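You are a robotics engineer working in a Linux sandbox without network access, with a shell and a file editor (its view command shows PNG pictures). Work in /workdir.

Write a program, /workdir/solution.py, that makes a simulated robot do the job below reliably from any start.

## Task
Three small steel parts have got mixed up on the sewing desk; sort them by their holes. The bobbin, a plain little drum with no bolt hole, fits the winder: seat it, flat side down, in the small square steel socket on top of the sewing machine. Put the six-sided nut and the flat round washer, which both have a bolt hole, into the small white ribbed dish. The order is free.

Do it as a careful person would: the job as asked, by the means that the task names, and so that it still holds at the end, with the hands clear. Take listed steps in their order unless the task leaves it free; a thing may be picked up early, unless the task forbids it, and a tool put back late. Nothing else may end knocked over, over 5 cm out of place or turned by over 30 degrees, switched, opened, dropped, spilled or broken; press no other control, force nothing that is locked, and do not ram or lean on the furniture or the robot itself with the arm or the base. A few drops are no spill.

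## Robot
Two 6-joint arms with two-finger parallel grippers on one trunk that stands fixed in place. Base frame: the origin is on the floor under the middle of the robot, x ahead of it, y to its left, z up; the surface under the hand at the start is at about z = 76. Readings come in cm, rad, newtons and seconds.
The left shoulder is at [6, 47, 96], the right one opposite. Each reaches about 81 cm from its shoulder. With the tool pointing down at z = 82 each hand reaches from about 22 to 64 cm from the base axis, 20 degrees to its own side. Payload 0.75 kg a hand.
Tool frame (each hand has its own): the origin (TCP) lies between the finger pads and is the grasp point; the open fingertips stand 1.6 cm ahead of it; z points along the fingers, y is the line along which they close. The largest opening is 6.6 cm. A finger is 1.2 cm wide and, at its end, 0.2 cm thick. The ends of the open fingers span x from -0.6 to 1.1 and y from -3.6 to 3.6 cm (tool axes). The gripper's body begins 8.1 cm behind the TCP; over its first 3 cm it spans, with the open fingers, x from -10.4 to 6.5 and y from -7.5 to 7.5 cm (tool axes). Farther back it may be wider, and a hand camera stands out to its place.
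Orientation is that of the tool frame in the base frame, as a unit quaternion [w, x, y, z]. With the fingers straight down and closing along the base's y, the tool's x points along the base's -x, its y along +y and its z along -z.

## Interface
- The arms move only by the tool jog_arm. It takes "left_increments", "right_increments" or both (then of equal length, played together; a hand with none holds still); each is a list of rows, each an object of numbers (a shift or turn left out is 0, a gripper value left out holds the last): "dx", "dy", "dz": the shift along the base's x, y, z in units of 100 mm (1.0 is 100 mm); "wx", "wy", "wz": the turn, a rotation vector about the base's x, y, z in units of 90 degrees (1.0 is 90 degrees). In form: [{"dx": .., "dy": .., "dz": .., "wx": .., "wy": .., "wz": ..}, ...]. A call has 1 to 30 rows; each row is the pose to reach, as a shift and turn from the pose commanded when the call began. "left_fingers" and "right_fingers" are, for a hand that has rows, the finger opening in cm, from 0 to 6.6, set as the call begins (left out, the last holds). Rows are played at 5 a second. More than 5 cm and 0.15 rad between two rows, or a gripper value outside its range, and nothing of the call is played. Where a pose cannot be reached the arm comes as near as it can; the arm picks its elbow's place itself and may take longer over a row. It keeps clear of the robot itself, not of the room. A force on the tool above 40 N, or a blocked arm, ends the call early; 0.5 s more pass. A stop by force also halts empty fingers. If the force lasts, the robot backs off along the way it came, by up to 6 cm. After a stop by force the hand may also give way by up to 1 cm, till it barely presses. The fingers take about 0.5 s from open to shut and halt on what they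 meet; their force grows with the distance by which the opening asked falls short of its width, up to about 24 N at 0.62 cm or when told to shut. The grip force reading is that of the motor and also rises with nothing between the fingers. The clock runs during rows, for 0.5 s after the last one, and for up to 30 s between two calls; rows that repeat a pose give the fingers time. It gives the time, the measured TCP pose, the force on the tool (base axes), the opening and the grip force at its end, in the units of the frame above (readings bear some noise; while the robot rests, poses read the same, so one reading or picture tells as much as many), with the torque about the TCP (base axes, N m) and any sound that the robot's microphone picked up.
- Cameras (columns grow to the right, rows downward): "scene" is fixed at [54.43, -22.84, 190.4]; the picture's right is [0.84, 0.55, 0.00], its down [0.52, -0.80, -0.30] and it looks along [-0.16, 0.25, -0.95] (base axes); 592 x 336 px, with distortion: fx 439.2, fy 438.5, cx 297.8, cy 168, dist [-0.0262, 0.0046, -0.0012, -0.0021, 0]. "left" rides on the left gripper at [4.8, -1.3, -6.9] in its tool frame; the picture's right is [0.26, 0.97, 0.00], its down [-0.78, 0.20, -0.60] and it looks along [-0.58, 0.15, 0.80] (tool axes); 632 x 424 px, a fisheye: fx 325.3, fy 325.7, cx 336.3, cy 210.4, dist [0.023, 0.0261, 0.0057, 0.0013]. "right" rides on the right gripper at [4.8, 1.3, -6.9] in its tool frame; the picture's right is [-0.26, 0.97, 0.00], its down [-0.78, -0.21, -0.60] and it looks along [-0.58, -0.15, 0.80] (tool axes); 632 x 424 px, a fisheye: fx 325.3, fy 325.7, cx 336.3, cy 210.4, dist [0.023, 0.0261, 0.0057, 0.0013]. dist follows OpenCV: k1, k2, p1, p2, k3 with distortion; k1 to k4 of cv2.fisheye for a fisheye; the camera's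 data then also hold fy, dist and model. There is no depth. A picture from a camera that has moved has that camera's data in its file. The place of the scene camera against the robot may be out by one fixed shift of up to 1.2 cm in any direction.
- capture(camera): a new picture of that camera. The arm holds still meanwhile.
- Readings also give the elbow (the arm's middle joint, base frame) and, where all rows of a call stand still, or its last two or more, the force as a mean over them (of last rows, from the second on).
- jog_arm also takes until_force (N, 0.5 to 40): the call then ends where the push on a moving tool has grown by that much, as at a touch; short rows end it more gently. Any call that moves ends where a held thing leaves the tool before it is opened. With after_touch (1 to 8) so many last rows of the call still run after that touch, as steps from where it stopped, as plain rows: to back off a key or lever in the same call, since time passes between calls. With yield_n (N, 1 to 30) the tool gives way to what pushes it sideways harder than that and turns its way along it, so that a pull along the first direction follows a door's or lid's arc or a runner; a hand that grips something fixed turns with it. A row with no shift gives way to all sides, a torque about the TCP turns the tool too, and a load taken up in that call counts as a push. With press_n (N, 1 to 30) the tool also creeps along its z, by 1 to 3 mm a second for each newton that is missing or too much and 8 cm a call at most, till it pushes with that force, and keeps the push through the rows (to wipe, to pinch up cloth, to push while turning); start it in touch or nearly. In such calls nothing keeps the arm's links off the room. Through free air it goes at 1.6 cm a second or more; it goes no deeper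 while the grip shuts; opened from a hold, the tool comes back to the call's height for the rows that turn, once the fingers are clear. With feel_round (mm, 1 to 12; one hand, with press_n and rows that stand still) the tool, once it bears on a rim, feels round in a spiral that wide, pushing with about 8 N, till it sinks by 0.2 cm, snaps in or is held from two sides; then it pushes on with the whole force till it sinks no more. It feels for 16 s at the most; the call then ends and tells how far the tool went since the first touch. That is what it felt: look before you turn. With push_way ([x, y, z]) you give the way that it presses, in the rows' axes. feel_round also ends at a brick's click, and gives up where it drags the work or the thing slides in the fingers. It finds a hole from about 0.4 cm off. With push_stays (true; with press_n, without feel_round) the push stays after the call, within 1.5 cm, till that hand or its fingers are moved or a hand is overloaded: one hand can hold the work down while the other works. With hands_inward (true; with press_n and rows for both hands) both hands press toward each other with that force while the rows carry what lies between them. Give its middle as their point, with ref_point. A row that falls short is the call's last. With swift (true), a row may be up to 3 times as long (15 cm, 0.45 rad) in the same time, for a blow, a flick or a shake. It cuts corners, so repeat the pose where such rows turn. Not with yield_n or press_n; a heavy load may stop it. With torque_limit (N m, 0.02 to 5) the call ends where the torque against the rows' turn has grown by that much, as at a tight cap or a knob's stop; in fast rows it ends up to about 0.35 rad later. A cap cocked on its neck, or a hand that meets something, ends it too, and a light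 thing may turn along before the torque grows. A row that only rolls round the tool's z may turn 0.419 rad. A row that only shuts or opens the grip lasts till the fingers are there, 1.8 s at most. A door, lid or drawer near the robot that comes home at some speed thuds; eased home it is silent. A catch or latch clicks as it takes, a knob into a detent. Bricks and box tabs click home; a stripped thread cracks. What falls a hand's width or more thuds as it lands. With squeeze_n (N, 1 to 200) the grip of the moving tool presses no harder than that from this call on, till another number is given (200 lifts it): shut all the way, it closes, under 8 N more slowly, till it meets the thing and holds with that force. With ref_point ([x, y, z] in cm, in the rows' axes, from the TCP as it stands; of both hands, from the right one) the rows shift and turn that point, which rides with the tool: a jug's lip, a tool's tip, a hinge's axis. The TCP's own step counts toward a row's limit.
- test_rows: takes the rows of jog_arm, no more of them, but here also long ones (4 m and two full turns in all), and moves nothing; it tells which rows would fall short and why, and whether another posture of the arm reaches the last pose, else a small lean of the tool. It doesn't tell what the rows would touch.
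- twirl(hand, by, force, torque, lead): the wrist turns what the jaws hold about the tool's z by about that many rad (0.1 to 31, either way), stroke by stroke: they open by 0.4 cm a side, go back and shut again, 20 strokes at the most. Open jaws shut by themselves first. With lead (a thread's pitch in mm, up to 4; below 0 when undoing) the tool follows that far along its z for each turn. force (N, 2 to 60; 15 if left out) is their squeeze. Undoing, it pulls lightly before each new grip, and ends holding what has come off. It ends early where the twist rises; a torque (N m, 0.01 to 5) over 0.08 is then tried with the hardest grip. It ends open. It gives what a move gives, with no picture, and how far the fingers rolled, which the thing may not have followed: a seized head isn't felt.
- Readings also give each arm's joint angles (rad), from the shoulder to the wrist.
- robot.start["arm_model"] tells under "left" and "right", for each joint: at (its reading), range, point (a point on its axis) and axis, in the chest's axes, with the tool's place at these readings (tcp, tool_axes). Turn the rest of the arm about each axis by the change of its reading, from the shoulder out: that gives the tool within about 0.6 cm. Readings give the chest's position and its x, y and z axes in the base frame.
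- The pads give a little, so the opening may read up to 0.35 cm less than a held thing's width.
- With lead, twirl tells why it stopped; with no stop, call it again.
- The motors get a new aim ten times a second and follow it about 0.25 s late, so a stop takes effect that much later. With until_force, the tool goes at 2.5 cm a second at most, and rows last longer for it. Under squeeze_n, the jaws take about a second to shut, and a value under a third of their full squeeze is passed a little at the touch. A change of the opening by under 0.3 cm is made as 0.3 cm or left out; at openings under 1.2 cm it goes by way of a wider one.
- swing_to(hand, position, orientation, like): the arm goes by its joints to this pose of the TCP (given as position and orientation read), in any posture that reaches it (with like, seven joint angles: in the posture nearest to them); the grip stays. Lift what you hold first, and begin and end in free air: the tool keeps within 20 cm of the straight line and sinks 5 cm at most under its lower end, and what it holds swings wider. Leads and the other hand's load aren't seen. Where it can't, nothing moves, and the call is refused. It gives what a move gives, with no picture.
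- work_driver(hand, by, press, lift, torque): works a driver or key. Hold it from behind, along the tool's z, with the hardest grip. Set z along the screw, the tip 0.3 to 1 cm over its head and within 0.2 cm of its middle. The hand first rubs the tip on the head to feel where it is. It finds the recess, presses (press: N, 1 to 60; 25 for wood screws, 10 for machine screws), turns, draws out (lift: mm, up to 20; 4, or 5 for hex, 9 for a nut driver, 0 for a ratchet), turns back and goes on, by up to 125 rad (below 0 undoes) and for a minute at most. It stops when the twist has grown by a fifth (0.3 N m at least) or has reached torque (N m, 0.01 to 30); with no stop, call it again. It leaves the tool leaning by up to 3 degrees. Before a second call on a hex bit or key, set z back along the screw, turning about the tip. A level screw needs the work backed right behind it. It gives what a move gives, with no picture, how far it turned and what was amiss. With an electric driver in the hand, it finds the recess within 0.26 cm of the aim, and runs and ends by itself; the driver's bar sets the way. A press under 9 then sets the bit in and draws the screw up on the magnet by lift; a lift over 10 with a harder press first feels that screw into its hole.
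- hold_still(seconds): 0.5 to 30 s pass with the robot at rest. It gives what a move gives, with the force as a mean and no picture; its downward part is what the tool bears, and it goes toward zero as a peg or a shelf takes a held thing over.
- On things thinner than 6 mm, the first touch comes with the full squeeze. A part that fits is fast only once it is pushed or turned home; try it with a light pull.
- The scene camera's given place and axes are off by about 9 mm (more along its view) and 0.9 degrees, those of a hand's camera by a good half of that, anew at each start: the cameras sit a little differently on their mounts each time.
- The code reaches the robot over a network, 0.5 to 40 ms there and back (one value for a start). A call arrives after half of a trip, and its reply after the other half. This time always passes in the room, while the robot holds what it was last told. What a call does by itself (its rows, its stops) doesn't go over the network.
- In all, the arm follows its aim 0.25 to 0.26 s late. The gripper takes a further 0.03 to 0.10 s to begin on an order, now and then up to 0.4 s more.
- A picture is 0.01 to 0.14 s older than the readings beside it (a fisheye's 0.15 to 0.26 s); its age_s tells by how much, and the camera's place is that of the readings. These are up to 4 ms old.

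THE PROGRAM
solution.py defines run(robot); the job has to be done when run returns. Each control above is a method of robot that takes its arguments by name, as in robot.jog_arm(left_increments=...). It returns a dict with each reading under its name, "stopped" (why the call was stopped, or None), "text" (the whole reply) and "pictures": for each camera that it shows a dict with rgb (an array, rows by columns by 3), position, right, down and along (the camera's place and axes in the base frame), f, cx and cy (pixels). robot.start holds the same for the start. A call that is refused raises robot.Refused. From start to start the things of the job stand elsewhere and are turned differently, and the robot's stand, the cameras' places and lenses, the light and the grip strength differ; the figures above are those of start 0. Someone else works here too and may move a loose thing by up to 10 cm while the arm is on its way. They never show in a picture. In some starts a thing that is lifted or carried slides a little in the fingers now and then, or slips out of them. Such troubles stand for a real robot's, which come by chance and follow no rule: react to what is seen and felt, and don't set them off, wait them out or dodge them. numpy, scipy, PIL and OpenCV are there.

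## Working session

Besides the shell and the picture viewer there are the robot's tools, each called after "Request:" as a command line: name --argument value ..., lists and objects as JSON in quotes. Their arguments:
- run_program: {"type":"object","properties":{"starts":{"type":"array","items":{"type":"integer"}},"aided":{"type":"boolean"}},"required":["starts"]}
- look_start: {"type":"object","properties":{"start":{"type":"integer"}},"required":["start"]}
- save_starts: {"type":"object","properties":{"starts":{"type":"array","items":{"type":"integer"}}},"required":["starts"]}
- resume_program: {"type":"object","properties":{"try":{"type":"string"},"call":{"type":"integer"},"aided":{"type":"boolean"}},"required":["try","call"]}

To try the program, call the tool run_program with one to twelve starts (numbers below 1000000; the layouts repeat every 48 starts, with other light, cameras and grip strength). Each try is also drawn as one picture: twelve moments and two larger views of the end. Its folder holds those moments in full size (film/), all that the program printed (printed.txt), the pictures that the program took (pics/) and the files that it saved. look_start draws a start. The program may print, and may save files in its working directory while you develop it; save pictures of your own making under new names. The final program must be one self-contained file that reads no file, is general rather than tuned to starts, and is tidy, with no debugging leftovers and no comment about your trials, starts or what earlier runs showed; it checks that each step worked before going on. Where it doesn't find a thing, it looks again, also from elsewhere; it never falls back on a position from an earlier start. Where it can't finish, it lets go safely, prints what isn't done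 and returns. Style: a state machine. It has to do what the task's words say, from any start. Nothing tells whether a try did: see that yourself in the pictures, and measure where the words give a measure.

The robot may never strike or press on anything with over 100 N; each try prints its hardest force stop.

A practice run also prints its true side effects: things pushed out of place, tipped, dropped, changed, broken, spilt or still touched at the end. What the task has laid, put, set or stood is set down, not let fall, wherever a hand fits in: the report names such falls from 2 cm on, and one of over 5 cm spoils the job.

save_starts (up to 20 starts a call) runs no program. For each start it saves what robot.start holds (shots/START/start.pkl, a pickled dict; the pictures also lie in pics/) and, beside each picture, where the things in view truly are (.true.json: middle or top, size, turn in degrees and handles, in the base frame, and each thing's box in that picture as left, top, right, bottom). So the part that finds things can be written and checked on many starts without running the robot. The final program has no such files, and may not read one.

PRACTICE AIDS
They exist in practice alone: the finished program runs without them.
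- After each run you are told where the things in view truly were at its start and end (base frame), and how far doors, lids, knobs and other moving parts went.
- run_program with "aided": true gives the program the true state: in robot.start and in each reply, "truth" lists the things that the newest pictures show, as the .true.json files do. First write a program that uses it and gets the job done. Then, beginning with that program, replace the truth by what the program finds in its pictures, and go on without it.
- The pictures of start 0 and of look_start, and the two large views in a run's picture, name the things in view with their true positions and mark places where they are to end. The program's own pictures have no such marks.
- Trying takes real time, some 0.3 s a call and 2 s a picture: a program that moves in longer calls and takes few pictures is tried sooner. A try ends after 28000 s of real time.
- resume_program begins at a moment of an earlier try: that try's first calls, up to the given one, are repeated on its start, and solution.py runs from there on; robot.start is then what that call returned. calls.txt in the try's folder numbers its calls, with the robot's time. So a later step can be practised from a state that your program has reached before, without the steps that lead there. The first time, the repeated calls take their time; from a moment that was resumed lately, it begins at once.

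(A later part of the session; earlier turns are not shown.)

```bash
cd /workdir && ls -la . src dev runs && cat src/a_geom.py && cat dev/survey0.py dev/rec.py
```

```text
.:
total 48
drwxr-xr-x  8 agent agent 4096 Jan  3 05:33 .
drwxr-xr-x 22 root  root  4096 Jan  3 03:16 ..
drwxr-xr-x  2 agent agent 4096 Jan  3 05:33 dev
drwxr-xr-x  2 agent agent 4096 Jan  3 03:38 pics
drwxr-xr-x  8 agent agent 4096 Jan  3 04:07 runs
drwxr-xr-x 62 agent agent 4096 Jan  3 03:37 shots
-rw-r--r--  1 agent agent 8754 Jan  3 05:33 solution.py
drwxr-xr-x  2 agent agent 4096 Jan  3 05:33 src
drwxr-xr-x  3 agent agent 4096 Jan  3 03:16 start0
-rw-r--r--  1 agent agent  561 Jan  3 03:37 summ.py

dev:
total 72
drwxr-xr-x 2 agent agent 4096 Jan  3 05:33 .
drwxr-xr-x 8 agent agent 4096 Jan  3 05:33 ..
-rw-r--r-- 1 agent agent 2351 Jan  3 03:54 ba.py
-rw-r--r-- 1 agent agent 5293 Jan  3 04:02 ba2.py
-rw-r--r-- 1 agent agent 2307 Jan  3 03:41 base.py
-rw-r--r-- 1 agent agent 1874 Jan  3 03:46 cam.py
-rw-r--r-- 1 agent agent  580 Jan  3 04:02 err.py
-rw-r--r-- 1 agent agent 2247 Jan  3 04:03 fit.py
-rw-r--r-- 1 agent agent  972 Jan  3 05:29 geo.py
-rw-r--r-- 1 agent agent  743 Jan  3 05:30 geo2.py
-rw-r--r-- 1 agent agent 1728 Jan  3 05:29 grip.py
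-rw-r--r-- 1 agent agent  668 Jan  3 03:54 jt.py
-rw-r--r-- 1 agent agent 1190 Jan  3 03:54 kin.py
-rw-r--r-- 1 agent agent  830 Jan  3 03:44 mont.py
-rw-r--r-- 1 agent agent  795 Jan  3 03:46 ov.py
-rw-r--r-- 1 agent agent  849 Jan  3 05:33 rec.py
-rw-r--r-- 1 agent agent 2766 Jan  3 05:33 survey0.py

runs:
total 32
drwxr-xr-x 8 agent agent 4096 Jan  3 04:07 .
drwxr-xr-x 8 agent agent 4096 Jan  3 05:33 ..
drwxr-xr-x 3 agent agent 4096 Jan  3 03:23 002_start1
drwxr-xr-x 3 agent agent 4096 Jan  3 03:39 005_start40
drwxr-xr-x 4 agent agent 4096 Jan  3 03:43 006_start0
drwxr-xr-x 4 agent agent 4096 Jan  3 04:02 007_start0
drwxr-xr-x 4 agent agent 4096 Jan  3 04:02 007_start48
drwxr-xr-x 4 agent agent 4096 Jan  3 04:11 008_start0

src:
total 16
drwxr-xr-x 2 agent agent 4096 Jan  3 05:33 .
drwxr-xr-x 8 agent agent 4096 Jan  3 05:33 ..
-rw-r--r-- 1 agent agent 5139 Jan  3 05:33 a_geom.py
import cv2
import numpy as np
from scipy import ndimage
from scipy.optimize import least_squares
from scipy.spatial.transform import Rotation

UP = np.array([0.0, 0.0, 1.0])
SIDES = ("left", "right")


# ---------------------------------------------------------------- geometry

def turn(axis, angle):
    """Rotation matrices about a coordinate axis (0, 1 or 2), for any shape of angles."""
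    angle = np.asarray(angle, float)
    i, j = (axis + 1) % 3, (axis + 2) % 3
    m = np.zeros(angle.shape + (3, 3))
    m[..., axis, axis] = 1
    m[..., i, i] = m[..., j, j] = np.cos(angle)
    m[..., j, i] = np.sin(angle)
    m[..., i, j] = -np.sin(angle)
    return m


def apply(rot, vec):
    return np.einsum("...ij,...j->...i", rot, vec)


def unit(vec):
    return vec / np.maximum(np.linalg.norm(vec, axis=-1, keepdims=True), 1e-9)


def tool_axes(heading, lean):
    """Fingers down and closing level, the camera looking toward `heading`, the tips leaning that way by `lean`."""
    return turn(2, heading) @ turn(1, -np.asarray(lean, float)) @ np.diag([-1.0, 1.0, -1.0])


def ring(radius, z=0.0, count=48):
    a = np.arange(count) * 2 * np.pi / count
    return np.c_[radius * np.cos(a), radius * np.sin(a), np.full(count, z)]


def box_points(low, high, spacing=2.5):
    """Points over the faces of a box."""
    ticks = [np.linspace(a, b, int(np.ceil((b - a) / spacing)) + 1) for a, b in zip(low, high)]
    points = np.stack(np.meshgrid(*ticks), -1).reshape(-1, 3)
    return points[(np.isclose(points, low) | np.isclose(points, high)).any(1)]


def box_distance(points, low, high):
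    d = np.maximum(np.asarray(low) - points, points - np.asarray(high))
    return np.linalg.norm(np.maximum(d, 0), axis=-1) + np.minimum(d.max(-1), 0)


# ---------------------------------------------------------------- the robot's build (cm, rad)

UPPER_ARM = np.array([5.955, 0.0, 30.0])
FOREARM = 30.0
WRIST_TO_TCP = 19.974
JOINT_LOW = np.array([-2.9, -1.65, 0.48, -2.8, 0.3, -2.8])
JOINT_HIGH = np.array([2.9, 1.1, 2.9, 2.8, 2.05, 2.8])
WIDE_OPEN = 6.6
TIP_X, TIP_Z = (-0.25, 0.8), 1.55
# Sections of a finger from its tip back: z, x from, x to, inner and outer face beyond half the opening.
FINGER = np.array([(TIP_Z, *TIP_X, 0.0, 0.25), (0.0, -0.7, 1.15, 0.1, 0.9), (-2.0, -1.5, 1.7, 0.25, 1.9),
                   (-4.0, -2.3, 2.4, 0.4, 2.6), (-5.7, -2.8, 3.1, 0.5, 2.8)])
HAND_BODY = np.vstack([box_points((-2.5, -7.5, -10.3), (2.5, 7.5, -7.2)),
                       box_points((-4.0, -2.2, -13.5), (3.2, 2.2, -8.0)),
                       box_points((-11.2, -2.9, -13.5), (-6.0, 2.9, -8.3)),
                       box_points((4.0, -2.5, -9.5), (6.5, 2.5, -6.6)),
                       box_points((-3.6, -3.6, -22.0), (3.6, 3.6, -13.5), 4.0)])
ROBOT_BOXES = (((-18.0, -59.0, 78.5), (17.5, 59.0, 83.4)), ((-16.0, -4.0, 83.0), (-4.0, 4.0, 200.0)))


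def finger_points(gap, sign):
    """Corner points of one finger in the tool frame, about a centimetre apart along it."""
    z = np.linspace(FINGER[-1, 0], FINGER[0, 0], 9)
    x0, x1, inner, outer = (np.interp(z, FINGER[::-1, 0], FINGER[::-1, k]) for k in range(1, 5))
    return np.vstack([np.c_[x, sign * (gap / 2 + y), z] for x in (x0, x1) for y in (inner, outer)])


def arm_frames(shoulder, q):
    """Elbow, wrist and the frames after each of the six joints."""
    q = np.asarray(q, float)
    frames = [turn(2, q[..., 0])]
    for axis, angle in ((1, q[..., 1]), (1, q[..., 2] - np.pi / 2), (0, q[..., 3]), (1, q[..., 4]), (0, q[..., 5])):
        frames.append(frames[-1] @ turn(axis, angle))
    elbow = shoulder + apply(frames[1], UPPER_ARM)
    return elbow, elbow + FOREARM * frames[2][..., 0], frames


def forward(shoulder, q):
    _, wrist, frames = arm_frames(shoulder, q)
    return wrist + WRIST_TO_TCP * frames[5][..., 0], frames[5] @ turn(1, np.pi / 2)


def inverse(shoulder, position, axes):
    """Joint angles for a tool pose, elbow up and wrist bent down; NaN out of reach."""
    wrist = position - WRIST_TO_TCP * axes[..., 2] - shoulder
    upper, span = np.linalg.norm(UPPER_ARM), np.linalg.norm(wrist, axis=-1)
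    with np.errstate(invalid="ignore"):
        lift = np.arccos((upper ** 2 + span ** 2 - FOREARM ** 2) / (2 * upper * span))
        bend = np.arccos((span ** 2 - upper ** 2 - FOREARM ** 2) / (2 * upper * FOREARM))
    kink = np.arctan2(UPPER_ARM[0], UPPER_ARM[2])
    q0 = np.arctan2(wrist[..., 1], wrist[..., 0])
    q1 = np.arccos(wrist[..., 2] / span) - lift - kink
    q2 = bend + kink
    m = np.swapaxes(turn(2, q0) @ turn(1, q1 + q2 - np.pi / 2), -1, -2) @ axes @ turn(1, -np.pi / 2)
    return np.stack([q0, q1, q2, np.arctan2(m[..., 1, 0], -m[..., 2, 0]), np.arccos(np.clip(m[..., 0, 0], -1, 1)),
                     np.arctan2(m[..., 0, 1], m[..., 0, 2])], -1)


def read_pose(reply, side):
    w, x, y, z = reply[side + "_orientation"]
    return np.array(reply[side + "_position"], float), Rotation.from_quat([x, y, z, w]).as_matrix()


def picture_pose(picture):
    axes = np.c_[picture["right"], picture["down"], picture["along"]]
    return np.array(picture["position"], float), Rotation.from_matrix(axes).as_matrix()


def truth(rep,name):
    for x in rep['truth']:
        if x['name']==name: return np.array(x.get('centre') or x.get('top'))
SURVEY=[(0,24,116,0,0,0),(28,22,114,-8,0,0),(66,30,114,-8,0,0),(58,36,115,15,-70,-20),(50,38,114,0,0,60),(52,54,114,35,0,155),(24,48,114,25,0,155),(35,34,115,18,75,40),(0,24,116,0,0,0)]
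def run(robot):
    last=robot.start
    for side in ('right','left'):
        s=1 if side=='right' else -1; sh=np.array([6,-47.*s,96])
        cmd=inverse(sh,*read_pose(robot.start,side))
        def go(q,hold=3,fingers=None):
            nonlocal cmd
            n=int(np.ceil(max(np.abs(q-cmd).max()/0.08,np.linalg.norm(forward(sh,q)[0]-forward(sh,cmd)[0])/3,1)))
            path=list(np.linspace(cmd,q,n+1)[1:])+[q]*hold
            for i in range(0,len(path),30):
                p0,R0=forward(sh,cmd);p,R=forward(sh,np.array(path[i:i+30]))
                rows=[dict(zip(('dx','dy','dz','wx','wy','wz'),map(float,r))) for r in np.c_[(p-p0)/10,Rotation.from_matrix(R@R0.T).as_rotvec()/(np.pi/2)]]
                k={side+'_increments':rows}
                if fingers is not None:k[side+'_fingers']=fingers
                rep=robot.jog_arm(**k);cmd=path[i:i+30][-1]
            e=np.degrees(cmd-inverse(sh,*read_pose(rep,side)))
            robot.log[-1][1]['_cmd']=cmd
            print(side,rep['time'],np.degrees(cmd).round(0),e.round(1),rep['stopped'])
        def pose(az,r,z,lean,way,roll):
            az,lean,way,roll=np.radians([az*s,lean,way*s,roll*s])
            R=turn(2,az+way)@turn(1,-lean)@turn(2,-way)@np.diag([-1.,1,-1])@turn(2,roll)
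            return inverse(sh,np.array([6+r*np.cos(az),sh[1]+r*np.sin(az),z]),R)
        for k,v in enumerate(SURVEY[:-1]):
            go(pose(*v)); robot.capture(camera=side)
        # close views from the truth
        S=truth(robot.start,'bobbin winder seat')
        for name in (('bobbin',) if side=='left' else ('hex nut','flat washer')):
            P=truth(robot.start,name)
            if P is None or P[0]>S[0]-15 and P[1]>S[1]-20: continue
            az=np.arctan2(P[1]-sh[1],P[0]-6)
            if np.hypot(*(P-sh)[:2])>58: continue
            R=tool_axes(az,0); up=inverse(sh,P+[-6*np.cos(az),-6*np.sin(az),30],R)
            go(up,0)
            for dz in (18,11,6,4): go(inverse(sh,P+[0,0,dz],R)); robot.capture(camera=side)
            go(inverse(sh,P+[0,0,18],R),0); go(up,0)
        if side=='left':
            az=np.arctan2(S[1]-47,S[0]-6);u=np.array([np.cos(az),np.sin(az),0])
            go(pose(40,38,116,10,0,0),0)
            for d,dz,lean in((10,9,20),(4,7,30),(1,5,35)): go(inverse(sh,S-u*d+[0,0,dz],tool_axes(az,np.radians(lean)))); robot.capture(camera=side)
            go(pose(40,38,118,10,0,0),0)
        go(pose(*SURVEY[-1]))
    robot.capture(camera='scene')


# ---- development only
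import pickle as _pk, traceback as _tb
class _Rec:
    def __init__(s,r): s._r=r; s.start=r.start; s.Refused=r.Refused; s.log=[('start',{},r.start)]
    def __getattr__(s,n):
        f=getattr(s._r,n)
        def g(**k):
            try: rep=f(**k)
            except s.Refused as e:
                s.log.append((n,k,'REFUSED '+str(e))); raise
            s.log.append((n,k,rep)); return rep
        return g
    def save(s):
        out=[]
        for n,k,rep in s.log:
            if isinstance(rep,dict) and rep.get('pictures'):
                rep=dict(rep); rep['pictures']={c:dict(p,rgb=cv2.imencode('.png',p['rgb'])[1]) for c,p in rep['pictures'].items()}
            out.append((n,k,rep))
        _pk.dump(out,open('rec.pkl','wb'))
_run=run
def run(robot):
    r=_Rec(robot)
    try: _run(r)
    finally: r.save()
```

Request:
run_program --starts '[1,2,3,5,8,11,14,19,23,29,34,45]' --aided true

```text
start 1: the program crashed; ended at 84 s after 56 calls; force stops 0; side effects: none; picture: runs/009_start1/film.png
truly, at the start (base frame, cm): bobbin middle [26.4, 10.4, 76.6], turned -14.0 degrees; bobbin winder seat top [52.2, 8.0, 102.0], turned -90.0 degrees; hex nut middle [31.5, -4.8, 76.4], turned -129.0 degrees; ramekin middle [49.0, -16.7, 78.3], turned 84.0 degrees; flat washer middle [27.8, -17.1, 76.1], turned 47.0 degrees; sewing machine run button middle [48.8, 33.0, 93.0], slid to -0.0 (shut 0.0, open 0.3); thread spool middle [38.0, 50.0, 78.2], turned -90.0 degrees; flat battery middle [38.0, -34.0, 76.7], turned -90.0 degrees; flat battery middle [38.0, -30.0, 76.7], turned -82.0 degrees; battery charger middle [52.0, -45.0, 77.7], turned -90.0 degrees
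truly, at the end (base frame, cm): bobbin middle [26.4, 10.4, 76.6], turned -14.0 degrees; bobbin winder seat top [52.2, 8.0, 102.0], turned -90.0 degrees; hex nut middle [31.5, -4.8, 76.4], turned -129.0 degrees; ramekin middle [49.0, -16.7, 78.3], turned 84.0 degrees; flat washer middle [27.8, -17.1, 76.1], turned 47.0 degrees; sewing machine run button middle [48.8, 33.0, 93.0], slid to -0.0 (shut 0.0, open 0.3); sewing machine stitch dial middle [47.0, 7.5, 92.0], turned to 0.0 degrees (shut 0.0, open 180.0); sewing machine winder lever middle [55.9, 4.5, 102.7], slid to 0.0 (shut 0.0, open 1.2); sewing machine middle [54.0, 20.0, 91.5], turned -90.0 degrees; sewing machine handwheel middle [54.0, 0.8, 96.0], turned to 0.0 degrees (shut 0.0, open 360.0); flat battery middle [38.0, -34.0, 76.7], turned -90.0 degrees; sewing machine power switch middle [45.2, 6.0, 79.2], slid to -0.0 (shut 0.0, open 1.2); thread spool middle [38.0, 50.0, 78.2], turned -90.0 degrees; flat battery middle [38.0, -30.0, 76.7], turned -82.0 degrees; battery charger middle [52.0, -45.0, 77.7], turned -90.0 degrees
truly, parts that move: sewing machine run button slides from 0 (shut) to 3 (open) mm: -0 at the start, -0 to -0 on the way, -0 at the end; sewing machine handwheel turns from 0 (shut) to 360 (open) degrees: 0 at the start, 0 to 0 on the way, 0 at the end; sewing machine winder lever slides from 0 (shut) to 12 (open) mm: 0 at the start, 0 to 0 on the way, 0 at the end; sewing machine stitch dial turns from 0 (shut) to 180 (open) degrees: 0 at the start, 0 to 0 on the way, 0 at the end; sewing machine power switch slides from 0 (shut) to 12 (open) mm: -0 at the start, -0 to -0 on the way, -0 at the end
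0.] [-0.2  0.6 -0.5  0.   0.2 -0.4] None
right 34.2 [59. 33. 78.  0. 69.  0.] [-0.2  0.3 -0.3  0.   0.2 -0.3] None
right 35.8 [59. 37. 81.  0. 62.  0.] [-0.2  0.7 -1.1  0.   0.6 -0.2] None
right 37.1 [59. 39. 82.  0. 59. -0.] [-0.2  0.6 -0.8  0.1  0.3 -0.3] None
right 38.7 [59. 29. 71.  0. 80. -0.] [-0.2 -2.1 -1.4  0.1  0.9 -0.3] None
right 40.2 [59. 15. 70. -0. 96. -0.] [-0.1 -2.  -0.9  0.1  0.5 -0.2] None
right 42.2 [ 54.  -9. 100.   0.  89.  -0.] [-0.5 -1.3  0.2  0.1 -0.2 -0.2] None
right 44.4 [ 54.   6. 106.   0.  68.  -0.] [-0.2  0.5  0.   0.  -0.2 -0.3] None
right 46.1 [ 54.  12. 112.   0.  56.   0.] [-0.2  0.7 -0.3  0.  -0.2 -0.2] None
right 47.6 [ 54.  18. 115.   0.  47.  -0.] [-0.2  0.6 -0.4  0.  -0.  -0.2] None
right 49.0 [ 54.  21. 115.   0.  43.  -0.] [-0.2  0.9 -0.6 -0.1  0.1 -0. ] None
right 50.7 [ 54.   6. 106.   0.  68.  -0.] [-0.1 -1.5 -1.1 -0.   0.5 -0.1] None
right 52.3 [ 54.  -9. 100.   0.  89.  -0.] [ 0.  -1.3 -0.6  0.1  0.2 -0.1] None
right 55.8 [  0. -19.  91.   0. 109.   0.] [ 0.  -0.9 -0.6  0.   0.5  0. ] None
left 57.1 [  0. -19.  91.   0. 109.   0.] [ 0.2 -0.1 -0.4 -0.1 -0.   0.1] None
left 59.7 [-28. -19.  95.  -0. 112.  -0.] [-0.1  0.3  0.6 -0.   0.   0.1] None
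left 62.6 [-66.  -4.  80.  -0. 112.   0.] [ 0.   0.4 -0.6 -0.   0.1  0.3] None
left 64.6 [-66.  -0.  74.  15. 102.  16.] [-0.1  0.1 -0.3  0.5 -0.4  0. ] None
left 69.1 [-50.   7.  66.  -0. 107. -60.] [ 0.5 -0.  -0.3 -0.5 -0.2  0.2] None
left 74.5 [ -52.   15.   62.   -0.   68. -155.] [ 0.1 -0.9  1.1 -0.3 -2.1  0.4] None
left 77.4 [ -24.    9.   67.   -0.   79. -155.] [ 0.4 -3.   2.1 -0.3 -1.8  0.4] None
left 84.0 [-25.  -4.  79. -18. 103. -34.] [ 0.2 -1.7  0.7 -0.6  0.   0.5] None
Traceback (most recent call last):
  File "solution.py", line 193, in run
    try: _run(r)
         ~~~~^^^
  File "solution.py", line 159, in run
    go(up,0)
    ~~^^^^^^
  File "solution.py", line 141, in go
    rep=robot.jog_arm(**k);cmd=path[i:i+30][-1]
  File "solution.py", line 178, in g
    try: rep=f(**k)
             ~^^^^^
Refused: row 6 steps farther than a row can; nothing moved

start 2: the program crashed; ended at 31 s after 17 calls; force stops 0; side effects: none; picture: runs/009_start2/film.png
truly, at the start (base frame, cm): bobbin middle [36.8, 0.0, 76.6], turned 138.0 degrees; bobbin winder seat top [47.2, 13.0, 102.0], turned -90.0 degrees; hex nut middle [37.4, 4.7, 76.4], turned -17.0 degrees; ramekin middle [39.9, -12.1, 78.3], turned 108.0 degrees; flat washer middle [26.5, -12.8, 76.1], turned -97.0 degrees; sewing machine run button middle [43.9, 38.0, 93.0], slid to -0.0 (shut 0.0, open 0.3); thread spool middle [33.0, 55.0, 78.2], turned -90.0 degrees; sewing machine winder lever middle [50.9, 9.5, 102.7], slid to 0.0 (shut 0.0, open 1.2); sewing machine handwheel middle [49.0, 5.8, 96.0], turned to 0.0 degrees (shut 0.0, open 360.0); sewing machine middle [49.0, 25.0, 91.5], turned -90.0 degrees; sewing machine stitch dial middle [42.0, 12.5, 92.0], turned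 to 0.0 degrees (shut 0.0, open 180.0)
truly, at the end (base frame, cm): bobbin middle [36.8, 0.0, 76.6], turned 138.0 degrees; bobbin winder seat top [47.2, 13.0, 102.0], turned -90.0 degrees; hex nut middle [37.4, 4.7, 76.4], turned -17.0 degrees; ramekin middle [39.9, -12.1, 78.3], turned 108.0 degrees; flat washer middle [26.5, -12.8, 76.1], turned -97.0 degrees; sewing machine run button middle [43.9, 38.0, 93.0], slid to -0.0 (shut 0.0, open 0.3); flat battery middle [33.0, -29.0, 76.7], turned -90.0 degrees; flat battery middle [33.0, -25.0, 76.7], turned -82.0 degrees; thread spool middle [33.0, 55.0, 78.2], turned -90.0 degrees; sewing machine middle [49.0, 25.0, 91.5], turned -90.0 degrees; sewing machine handwheel middle [49.0, 5.8, 96.0], turned to 0.0 degrees (shut 0.0, open 360.0); battery charger middle [47.0, -40.0, 77.7], turned -90.0 degrees; sewing machine winder lever middle [50.9, 9.5, 102.7], slid to 0.0 (shut 0.0, open 1.2); sewing machine stitch dial middle [42.0, 12.5, 92.0], turned to 0.0 degrees (shut 0.0, open 180.0)
truly, parts that move: sewing machine run button slides from 0 (shut) to 3 (open) mm: -0 at the start, -0 to -0 on the way, -0 at the end; sewing machine winder lever slides from 0 (shut) to 12 (open) mm: 0 at the start, 0 to 0 on the way, 0 at the end; sewing machine handwheel turns from 0 (shut) to 360 (open) degrees: 0 at the start, 0 to 0 on the way, 0 at the end; sewing machine stitch dial turns from 0 (shut) to 180 (open) degrees: 0 at the start, 0 to 0 on the way, 0 at the end; sewing machine power switch slides from 0 (shut) to 12 (open) mm: -0 at the start, -0 to -0 on the way, -0 at the end
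right 3.8 [  0. -19.  91.   0. 109.   0.] [ 0.5 -1.4  1.9 -0.6 -1.7  0.2] None
right 6.3 [ 28. -19.  95.   0. 112.   0.] [ 1.2 -0.8  0.9 -0.7 -0.4  0.8] None
right 9.3 [ 66.  -4.  80.   0. 112.  -0.] [ 0.8  0.8 -0.3 -0.8 -0.9  0.2] None
right 11.3 [ 66.  -0.  74. -15. 102. -16.] [ 0.2  0.3  0.3 -1.3 -1.4  0. ] None
right 15.9 [ 50.   7.  66.   0. 107.  60.] [-0.1  0.9 -0.7  0.1  0.1  0.2] None
right 21.3 [ 52.  15.  62.   0.  68. 155.] [-0.4 -0.2  0.6  1.4 -1.8 -0.7] None
right 24.2 [ 24.   9.  67.   0.  79. 155.] [-0.2 -2.5  2.1  1.  -1.8 -0.5] None
right 30.8 [ 25.  -4.  79.  18. 103.  34.] [ 0.5 -0.9  0.1 -0.3 -0.  -0.3] None
Traceback (most recent call last):
  File "solution.py", line 193, in run
    try: _run(r)
         ~~~~^^^
  File "solution.py", line 159, in run
    go(up,0)
    ~~^^^^^^
  File "solution.py", line 141, in go
    rep=robot.jog_arm(**k);cmd=path[i:i+30][-1]
  File "solution.py", line 178, in g
    try: rep=f(**k)
             ~^^^^^
Refused: row 7 steps farther than a row can; nothing moved

start 3: the program ran to its end; ended at 109 s after 76 calls; force stops 0; side effects: none; picture: runs/009_start3/film.png
truly, at the start (base frame, cm): bobbin middle [25.4, 2.2, 76.6], turned 143.0 degrees; bobbin winder seat top [47.2, 13.0, 102.0], turned -90.0 degrees; hex nut middle [32.4, -13.8, 76.4], turned 33.0 degrees; ramekin middle [44.7, -5.9, 78.3], turned -103.0 degrees; flat washer middle [33.7, -9.6, 76.1], turned 42.0 degrees; sewing machine run button middle [43.8, 38.0, 93.0], slid to -0.0 (shut 0.0, open 0.3); thread spool middle [33.0, 55.0, 78.2], turned -90.0 degrees; sewing machine middle [49.0, 25.0, 91.5], turned -90.0 degrees; battery charger middle [47.0, -40.0, 77.7], turned -90.0 degrees; flat battery middle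 [33.0, -29.0, 76.7], turned -90.0 degrees; sewing machine stitch dial middle [42.0, 12.5, 92.0], turned to 0.0 degrees (shut 0.0, open 180.0); blunt pencil middle [35.5, -66.5, 76.4], turned -86.0 degrees; sewing machine winder lever middle [50.9, 9.5, 102.7], slid to 0.0 (shut 0.0, open 1.2); flat battery middle [33.0, -25.0, 76.7], turned -82.0 degrees
truly, at the end (base frame, cm): bobbin middle [25.4, 2.2, 76.6], turned 143.0 degrees; bobbin winder seat top [47.2, 13.0, 102.0], turned -90.0 degrees; hex nut middle [32.4, -13.8, 76.4], turned 33.0 degrees; ramekin middle [44.7, -5.9, 78.3], turned -103.0 degrees; flat washer middle [33.7, -9.6, 76.1], turned 42.0 degrees; sewing machine run button middle [43.8, 38.0, 93.0], slid to -0.0 (shut 0.0, open 0.3); thread spool middle [33.0, 55.0, 78.2], turned -90.0 degrees; sewing machine middle [49.0, 25.0, 91.5], turned -90.0 degrees; battery charger middle [47.0, -40.0, 77.7], turned -90.0 degrees; flat battery middle [33.0, -29.0, 76.7], turned -90.0 degrees; sewing machine stitch dial middle [42.0, 12.5, 92.0], turned to 0.0 degrees (shut 0.0, open 180.0); blunt pencil middle [35.5, -66.5, 76.4], turned -86.0 degrees; sewing machine winder lever middle [50.9, 9.5, 102.7], slid to 0.0 (shut 0.0, open 1.2); flat battery middle [33.0, -25.0, 76.7], turned -82.0 degrees
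truly, parts that move: sewing machine run button slides from 0 (shut) to 3 (open) mm: -0 at the start, -0 to -0 on the way, -0 at the end; sewing machine stitch dial turns from 0 (shut) to 180 (open) degrees: 0 at the start, 0 to 0 on the way, 0 at the end; sewing machine winder lever slides from 0 (shut) to 12 (open) mm: 0 at the start, 0 to 0 on the way, 0 at the end; sewing machine handwheel turns from 0 (shut) to 360 (open) degrees: 0 at the start, 0 to 0 on the way, 0 at the end; sewing machine power switch slides from 0 (shut) to 12 (open) mm: -0 at the start, -0 to -0 on the way, -0 at the end
ight 37.0 [ 52.  28. 102.   0.  50.   0.] [ 0.   0.7 -0.9 -0.3  0.7  0.1] None
right 38.5 [52. 16. 92.  0. 73.  0.] [-0.2 -1.9 -0.6 -0.2  0.6 -0.1] None
right 40.1 [52.  1. 88.  0. 91.  0.] [-0.5 -1.7 -0.8 -0.2  0.9 -0.5] None
right 41.2 [53.  9. 78.  0. 93.  0.] [ 0.1  0.5 -1.1 -0.3  0.6 -0.2] None
right 43.3 [53. 23. 80.  0. 76. -0.] [ 0.1  0.2  0.  -0.2  0.3  0. ] None
right 45.0 [53. 28. 87.  0. 65.  0.] [ 0.   0.8 -1.  -0.2  0.7  0. ] None
right 46.6 [53. 33. 90.  0. 58.  0.] [ 0.   0.1 -0.6 -0.2  0.9  0. ] None
right 47.9 [53. 35. 90.  0. 55.  0.] [ 0.   0.3 -0.6 -0.2  0.8  0. ] None
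right 49.5 [53. 23. 80.  0. 76. -0.] [ 0.  -1.7 -1.8 -0.3  1.2  0.1] None
right 51.0 [53.  9. 78.  0. 93.  0.] [-0.2 -1.7 -1.3 -0.2  0.9 -0.2] None
right 54.5 [  0. -19.  91.   0. 109.   0.] [-0.1 -1.1 -0.  -0.1  0.5  0.1] None
left 55.8 [  0. -19.  91.   0. 109.   0.] [-0.1 -0.2 -0.4  0.1  0.1 -0.2] None
left 58.4 [-28. -19.  95.  -0. 112.  -0.] [ 0.  -0.1  0.7  0.   0.2  0.3] None
left 61.3 [-66.  -4.  80.  -0. 112.   0.] [ 0.   0.6 -1.3  0.2  0.5  0.2] None
left 63.2 [-66.  -0.  74.  15. 102.  16.] [-0.   0.4 -0.8  0.4 -0.  -0. ] None
left 67.8 [-50.   7.  66.  -0. 107. -60.] [ 0.7  0.2 -0.7 -0.9  0.2  0.1] None
left 73.1 [ -52.   15.   62.   -0.   68. -155.] [ 0.2 -0.8  0.9 -0.6 -1.9  0.2] None
left 76.1 [ -24.    9.   67.   -0.   79. -155.] [ 0.3 -2.2  0.6 -0.5 -1.   0.2] None
left 82.6 [-25.  -4.  79. -18. 103. -34.] [ 0.2 -1.4  0.1 -0.3  0.5  0.4] None
left 85.2 [-67.  14.  71.   0.  95.  -0.] [-0.3  0.2 -1.1  0.2  0.3  0.2] None
left 87.3 [-67.  28.  72.   0.  80.  -0.] [ 0.1  0.1 -0.1  0.2  0.4  0. ] None
left 89.0 [-67.  32.  79.   0.  69.  -0.] [ 0.1 -0.2  0.4  0.2  0.2 -0.1] None
left 90.6 [-67.  36.  82.   0.  62.   0.] [ 0.3 -0.3  0.2  0.1  0.5  0.2] None
left 91.9 [-67.  38.  83.   0.  59.   0.] [ 0.3  0.1 -0.5  0.1  0.9  0.2] None
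left 93.5 [-67.  28.  72.   0.  80.  -0.] [ 0.2 -2.  -1.2  0.1  0.8  0.2] None
left 95.0 [-67.  14.  71.   0.  95.  -0.] [ 0.2 -1.9 -0.9 -0.   0.7  0.2] None
left 97.2 [-40.   0.  71.   0.  99.  -0.] [-0.2 -1.6 -0.5  0.2 -0.1 -0.1] None
left 99.3 [-40.   2.  81.  -0.  78.   0.] [ 0.1  0.   0.1  0.1  0.  -0.1] None
left 101.3 [-40.   7.  81.   0.  62.   0.] [ 0.1  0.3 -0.1 -0.1  0.1 -0.2] None
left 103.0 [-40.  10.  82.  -0.  53.   0.] [-0.   0.3 -0.2  0.1 -0.3 -0.5] None
left 105.9 [-40.   2.  65.   0. 103.  -0.] [ 0.1 -1.7 -0.6 -0.1  0.5  0.3] None
left 108.8 [  0. -19.  91.   0. 109.   0.] [-0.4 -1.3  0.4  0.1  0.4 -0.6] None

start 5: the program ran to its end; ended at 111 s after 76 calls; force stops 0; side effects: none; picture: runs/009_start5/film.png
truly, at the start (base frame, cm): bobbin middle [22.1, 3.2, 76.6], turned -56.0 degrees; bobbin winder seat top [47.2, 8.0, 102.0], turned -90.0 degrees; hex nut middle [26.0, -2.8, 76.4], turned -18.0 degrees; ramekin middle [47.3, -11.6, 78.3], turned 29.0 degrees; flat washer middle [25.5, -13.1, 76.1], turned 163.0 degrees; sewing machine run button middle [43.8, 33.0, 93.0], slid to -0.0 (shut 0.0, open 0.3); sewing machine winder lever middle [50.9, 4.5, 102.7], slid to 0.0 (shut 0.0, open 1.2); sewing machine handwheel middle [49.0, 0.8, 96.0], turned to 0.0 degrees (shut 0.0, open 360.0); thread spool middle [33.0, 50.0, 78.2], turned -90.0 degrees; sewing machine stitch dial middle [42.0, 7.5, 92.0], turned to 0.0 degrees (shut 0.0, open 180.0); sewing machine middle [49.0, 20.0, 91.5], turned -90.0 degrees
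truly, at the end (base frame, cm): bobbin middle [23.0, 9.6, 76.6], turned -53.0 degrees; bobbin winder seat top [47.2, 8.0, 102.0], turned -90.0 degrees; hex nut middle [26.0, -2.8, 76.4], turned -18.0 degrees; ramekin middle [47.3, -11.6, 78.3], turned 29.0 degrees; flat washer middle [25.5, -13.1, 76.1], turned 163.0 degrees; sewing machine run button middle [43.8, 33.0, 93.0], slid to -0.0 (shut 0.0, open 0.3); thread spool middle [33.0, 50.0, 78.2], turned -90.0 degrees; flat battery middle [33.0, -34.0, 76.7], turned -90.0 degrees; battery charger middle [47.0, -45.0, 77.7], turned -90.0 degrees; flat battery middle [33.0, -30.0, 76.7], turned -82.0 degrees
truly, parts that move: sewing machine run button slides from 0 (shut) to 3 (open) mm: -0 at the start, -0 to -0 on the way, -0 at the end; sewing machine winder lever slides from 0 (shut) to 12 (open) mm: 0 at the start, 0 to 0 on the way, 0 at the end; sewing machine handwheel turns from 0 (shut) to 360 (open) degrees: 0 at the start, 0 to 0 on the way, 0 at the end; sewing machine stitch dial turns from 0 (shut) to 180 (open) degrees: 0 at the start, 0 to 0 on the way, 0 at the end; sewing machine power switch slides from 0 (shut) to 12 (open) mm: -0 at the start, -0 to -0 on the way, -0 at the end
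. 58. -0.] [ 0.1  1.6 -2.1 -0.8  0.9  0.5] None
right 41.0 [66. 27. 73. -0. 79.  0.] [-0.  -1.2 -2.4 -0.9  1.4  0. ] None
right 42.5 [66. 13. 72.  0. 95.  0.] [ 0.3 -0.8 -1.5 -0.9  0.4  0.1] None
right 44.2 [60. -5. 96.  0. 89.  0.] [ 0.4 -0.6  0.6 -0.8 -1.1  0.6] None
right 46.4 [ 60.  10. 101.   0.  70.  -0.] [ 0.1  1.5 -0.3 -0.7 -0.8  0.5] None
right 48.1 [ 60.  16. 107.   0.  57.   0.] [ 0.2  1.4 -0.8 -0.8 -0.2  1. ] None
right 49.7 [ 60.  21. 110.   0.  49.   0.] [ 0.3  1.5 -1.1 -0.9 -0.1  1. ] None
right 51.0 [ 60.  24. 110.   0.  46.   0.] [ 0.3  1.4 -0.9 -1.  -0.1  1. ] None
right 52.8 [ 60.  10. 101.   0.  70.  -0.] [ 0.1 -0.8 -1.5 -0.9  0.4  0.7] None
right 54.3 [60. -5. 96.  0. 89.  0.] [ 0.  -0.5 -1.  -0.9  0.1  0.5] None
right 58.2 [  0. -19.  91.   0. 109.   0.] [ 0.6 -0.6 -0.2 -0.8 -0.3  0.7] None
left 59.5 [  0. -19.  91.   0. 109.   0.] [ 0.2 -0.2 -0.4  0.   0.1  0.2] None
left 62.1 [-28. -19.  95.  -0. 112.  -0.] [-0.1  0.3  0.9 -0.1 -0.   0.1] None
left 65.0 [-66.  -4.  80.  -0. 112.   0.] [-0.5  0.3 -0.6  0.2  0.2 -0. ] None
left 67.0 [-66.  -0.  74.  15. 102.  16.] [-0.3  0.  -0.2  0.6 -0.2 -0.3] None
left 71.5 [-50.   7.  66.  -0. 107. -60.] [ 0.8  0.1 -0.4 -0.7 -0.3  0.2] None
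left 76.9 [ -52.   15.   62.   -0.   68. -155.] [-0.1 -0.8  0.8 -0.2 -2.  -0.1] None
left 79.8 [ -24.    9.   67.   -0.   79. -155.] [ 0.3 -2.9  1.8 -0.3 -1.6  0.4] None
left 86.4 [-25.  -4.  79. -18. 103. -34.] [ 0.4 -1.4  0.3 -0.6  0.2  0.8] None
left 89.0 [-70.   9.  77.   0.  94.  -0.] [-0.3  0.2 -0.6  0.1 -0.3  0.5] None
left 91.1 [-70.  23.  79.   0.  77.  -0.] [ 0.   0.7 -0.5 -0.   0.2  0.2] None
left 92.8 [-70.  28.  86.   0.  66.  -0.] [ 0.2  0.8 -0.9 -0.   0.5  0.2] None
left 93.8 [-70.  32.  89.   0.  59.   0.] [ 0.1  1.6 -0.4  0.  -0.6  0.1] None
left 94.5 [-70.  34.  90.   0.  56.   0.] [ 0.1  3.7  0.3  0.  -3.3  0.1] None
left 96.1 [-70.  23.  79.   0.  77.  -0.] [ 0.  -0.5  1.8 -0.1 -3.5  0.2] None
left 97.6 [-70.   9.  77.   0.  94.  -0.] [-0.  -2.   5.  -0.1 -4.8  0.1] None
left 99.7 [-40.   0.  71.   0.  99.  -0.] [ 0.3 -3.9  7.8 -0.1 -6.   0.1] None
left 101.8 [-43.   8.  72.  -0.  80.   0.] [ 0.3 -0.9  6.6 -0.2 -5.5  0.3] None
left 103.8 [-43.  14.  72.   0.  65.  -0.] [ 0.3 -0.5  6.2  0.1 -5.7  0.2] None
left 105.5 [-43.  17.  73.   0.  56.   0.] [ 0.1  0.2  4.9  0.2 -5.1 -0.2] None
left 108.3 [-40.   2.  65.   0. 103.  -0.] [ 0.3 -4.5  8.9  0.  -6.1 -0.1] None
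left 111.2 [  0. -19.  91.   0. 109.   0.] [-0.4 -2.8  7.9  0.1 -5.5 -0.4] None

start 8: the program ran to its end; ended at 99 s after 65 calls; force stops 0; side effects: none; picture: runs/009_start8/film.png
truly, at the start (base frame, cm): bobbin middle [30.4, 9.0, 76.6], turned -11.0 degrees; bobbin winder seat top [47.2, 8.0, 102.0], turned -90.0 degrees; hex nut middle [35.3, -0.9, 76.4], turned -46.0 degrees; ramekin middle [42.0, -15.6, 78.3], turned -60.0 degrees; flat washer middle [27.8, -3.1, 76.1], turned -112.0 degrees; thread spool middle [33.0, 50.0, 78.2], turned -90.0 degrees; flat battery middle [33.0, -34.0, 76.7], turned -90.0 degrees; battery charger middle [47.0, -45.0, 77.7], turned -90.0 degrees; flat battery middle [33.0, -30.0, 76.7], turned -82.0 degrees; sewing machine middle [49.0, 20.0, 91.5], turned -90.0 degrees
truly, at the end (base frame, cm): bobbin middle [30.4, 9.0, 76.6], turned -11.0 degrees; bobbin winder seat top [47.2, 8.0, 102.0], turned -90.0 degrees; hex nut middle [35.3, -0.9, 76.4], turned -46.0 degrees; ramekin middle [42.0, -15.6, 78.3], turned -60.0 degrees; flat washer middle [27.8, -3.1, 76.1], turned -112.0 degrees; thread spool middle [33.0, 50.0, 78.2], turned -90.0 degrees; flat battery middle [33.0, -34.0, 76.7], turned -90.0 degrees; battery charger middle [47.0, -45.0, 77.7], turned -90.0 degrees; flat battery middle [33.0, -30.0, 76.7], turned -82.0 degrees; sewing machine middle [49.0, 20.0, 91.5], turned -90.0 degrees
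truly, parts that move: sewing machine handwheel turns from 0 (shut) to 360 (open) degrees: 0 at the start, 0 to 0 on the way, 0 at the end; sewing machine winder lever slides from 0 (shut) to 12 (open) mm: 0 at the start, 0 to 0 on the way, 0 at the end; sewing machine stitch dial turns from 0 (shut) to 180 (open) degrees: 0 at the start, 0 to 0 on the way, 0 at the end; sewing machine run button slides from 0 (shut) to 3 (open) mm: -0 at the start, -0 to -0 on the way, -0 at the end; sewing machine power switch slides from 0 (shut) to 12 (open) mm: -0 at the start, -0 to -0 on the way, -0 at the end
9 [ 52.  15.  62.   0.  68. 155.] [-0.1 -0.9  1.1  0.6 -2.2 -0.3] None
right 21.9 [ 24.   9.  67.   0.  79. 155.] [-0.2 -2.9  1.6  0.3 -1.5 -0.2] None
right 28.5 [ 25.  -4.  79.  18. 103.  34.] [-0.3 -1.6  0.5  0.7  0.1 -0.8] None
right 30.9 [64. 14. 71.  0. 95. -0.] [ 0.1  0.5 -1.3 -0.4  0.5 -0.4] None
right 33.0 [64. 28. 72.  0. 79. -0.] [-0.   0.5 -0.8 -0.2  0.5 -0.2] None
right 34.8 [64. 32. 79.  0. 68.  0.] [ 0.   0.4 -0.4 -0.1  0.3 -0.2] None
right 36.4 [64. 37. 82.  0. 61.  0.] [ 0.1  0.2 -0.6 -0.1  0.6 -0.1] None
right 37.8 [64. 39. 83.  0. 59.  0.] [ 0.   0.2 -0.2 -0.1  0.4 -0.1] None
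right 39.4 [64. 28. 72.  0. 79. -0.] [-0.1 -2.3 -0.6 -0.2  0.6 -0. ] None
right 41.0 [64. 14. 71.  0. 95. -0.] [-0.1 -1.8 -1.2 -0.2  0.9 -0.1] None
right 44.9 [  0. -19.  91.   0. 109.   0.] [-0.1 -0.7  0.1 -0.1  0.2  0.2] None
left 46.3 [  0. -19.  91.   0. 109.   0.] [-0.  -0.2 -0.3  0.   0.   0.1] None
left 48.9 [-28. -19.  95.  -0. 112.  -0.] [-0.   0.3  0.1  0.   0.4  0.2] None
left 51.8 [-66.  -4.  80.  -0. 112.   0.] [-0.3  0.6 -0.9  0.1  0.5  0. ] None
left 53.8 [-66.  -0.  74.  15. 102.  16.] [-0.2  0.3 -0.5  0.4 -0.3  0.1] None
left 58.4 [-50.   7.  66.  -0. 107. -60.] [ 0.6  0.1 -0.6 -0.7 -0.   0. ] None
left 63.8 [ -52.   15.   62.   -0.   68. -155.] [ 0.1 -1.1  1.5 -0.5 -2.7  0. ] None
left 66.8 [ -24.    9.   67.   -0.   79. -155.] [ 0.4 -2.7  1.6 -0.4 -1.7  0.2] None
left 73.4 [-25.  -4.  79. -18. 103. -34.] [ 0.1 -1.6  0.5 -0.7  0.1  0.7] None
left 75.6 [-57.   6.  81.   0.  93.   0.] [-0.3  0.4  0.1  0.2 -0.2  0.2] None
left 77.7 [-57.  21.  84.   0.  76.  -0.] [ 0.1  0.5 -0.4  0.1  0.3  0.2] None
left 79.5 [-57.  25.  91.   0.  64.   0.] [ 0.1  0.6 -0.6  0.1  0.3  0.3] None
left 81.1 [-57.  30.  93.   0.  57.   0.] [ 0.1  0.5 -0.6  0.1  0.3  0.2] None
left 82.5 [-57.  32.  94.   0.  54.  -0.] [ 0.1  0.6 -0.6  0.1  0.3  0.2] None
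left 84.1 [-57.  21.  84.   0.  76.  -0.] [ 0.1 -1.9 -0.8  0.1  0.6  0.1] None
left 85.6 [-57.   6.  81.   0.  93.   0.] [ 0.1 -1.9 -0.3  0.1  0.4  0.1] None
left 87.2 [-40.   0.  71.   0.  99.  -0.] [ 0.4 -1.5 -0.7  0.   0.8  0.1] None
left 89.3 [-43.   8.  72.  -0.  80.   0.] [ 0.2  0.2 -0.1 -0.3 -0.1  0.5] None
left 91.3 [-43.  14.  72.   0.  65.  -0.] [ 0.2  0.4 -0.6 -0.1  0.4  0.2] None
left 93.1 [-43.  17.  73.   0.  56.   0.] [ 0.1  0.3 -0.6  0.1  0.4  0.1] None
left 95.9 [-40.   2.  65.   0. 103.  -0.] [ 0.  -0.9 -1.8  0.1  1.4 -0.2] None
left 98.9 [  0. -19.  91.   0. 109.   0.] [ 0.2 -0.9  0.4  0.1  0.3 -0.1] None

start 11: the program ran to its end; ended at 110 s after 76 calls; force stops 0; side effects: none; picture: runs/009_start11/film.png
truly, at the start (base frame, cm): bobbin middle [36.7, 11.2, 76.6], turned -166.0 degrees; bobbin winder seat top [52.2, 8.0, 102.0], turned -90.0 degrees; hex nut middle [27.6, -1.6, 76.4], turned 87.0 degrees; ramekin middle [38.2, -11.1, 78.3], turned 58.0 degrees; flat washer middle [40.3, -20.9, 76.1], turned -164.0 degrees; sewing machine run button middle [48.9, 33.0, 93.0], slid to -0.0 (shut 0.0, open 0.3); thread spool middle [38.0, 50.0, 78.2], turned -90.0 degrees; sewing machine winder lever middle [55.9, 4.5, 102.7], slid to 0.0 (shut 0.0, open 1.2); sewing machine handwheel middle [54.0, 0.8, 96.0], turned to 0.0 degrees (shut 0.0, open 360.0); sewing machine stitch dial middle [47.0, 7.5, 92.0], turned to 0.0 degrees (shut 0.0, open 180.0)
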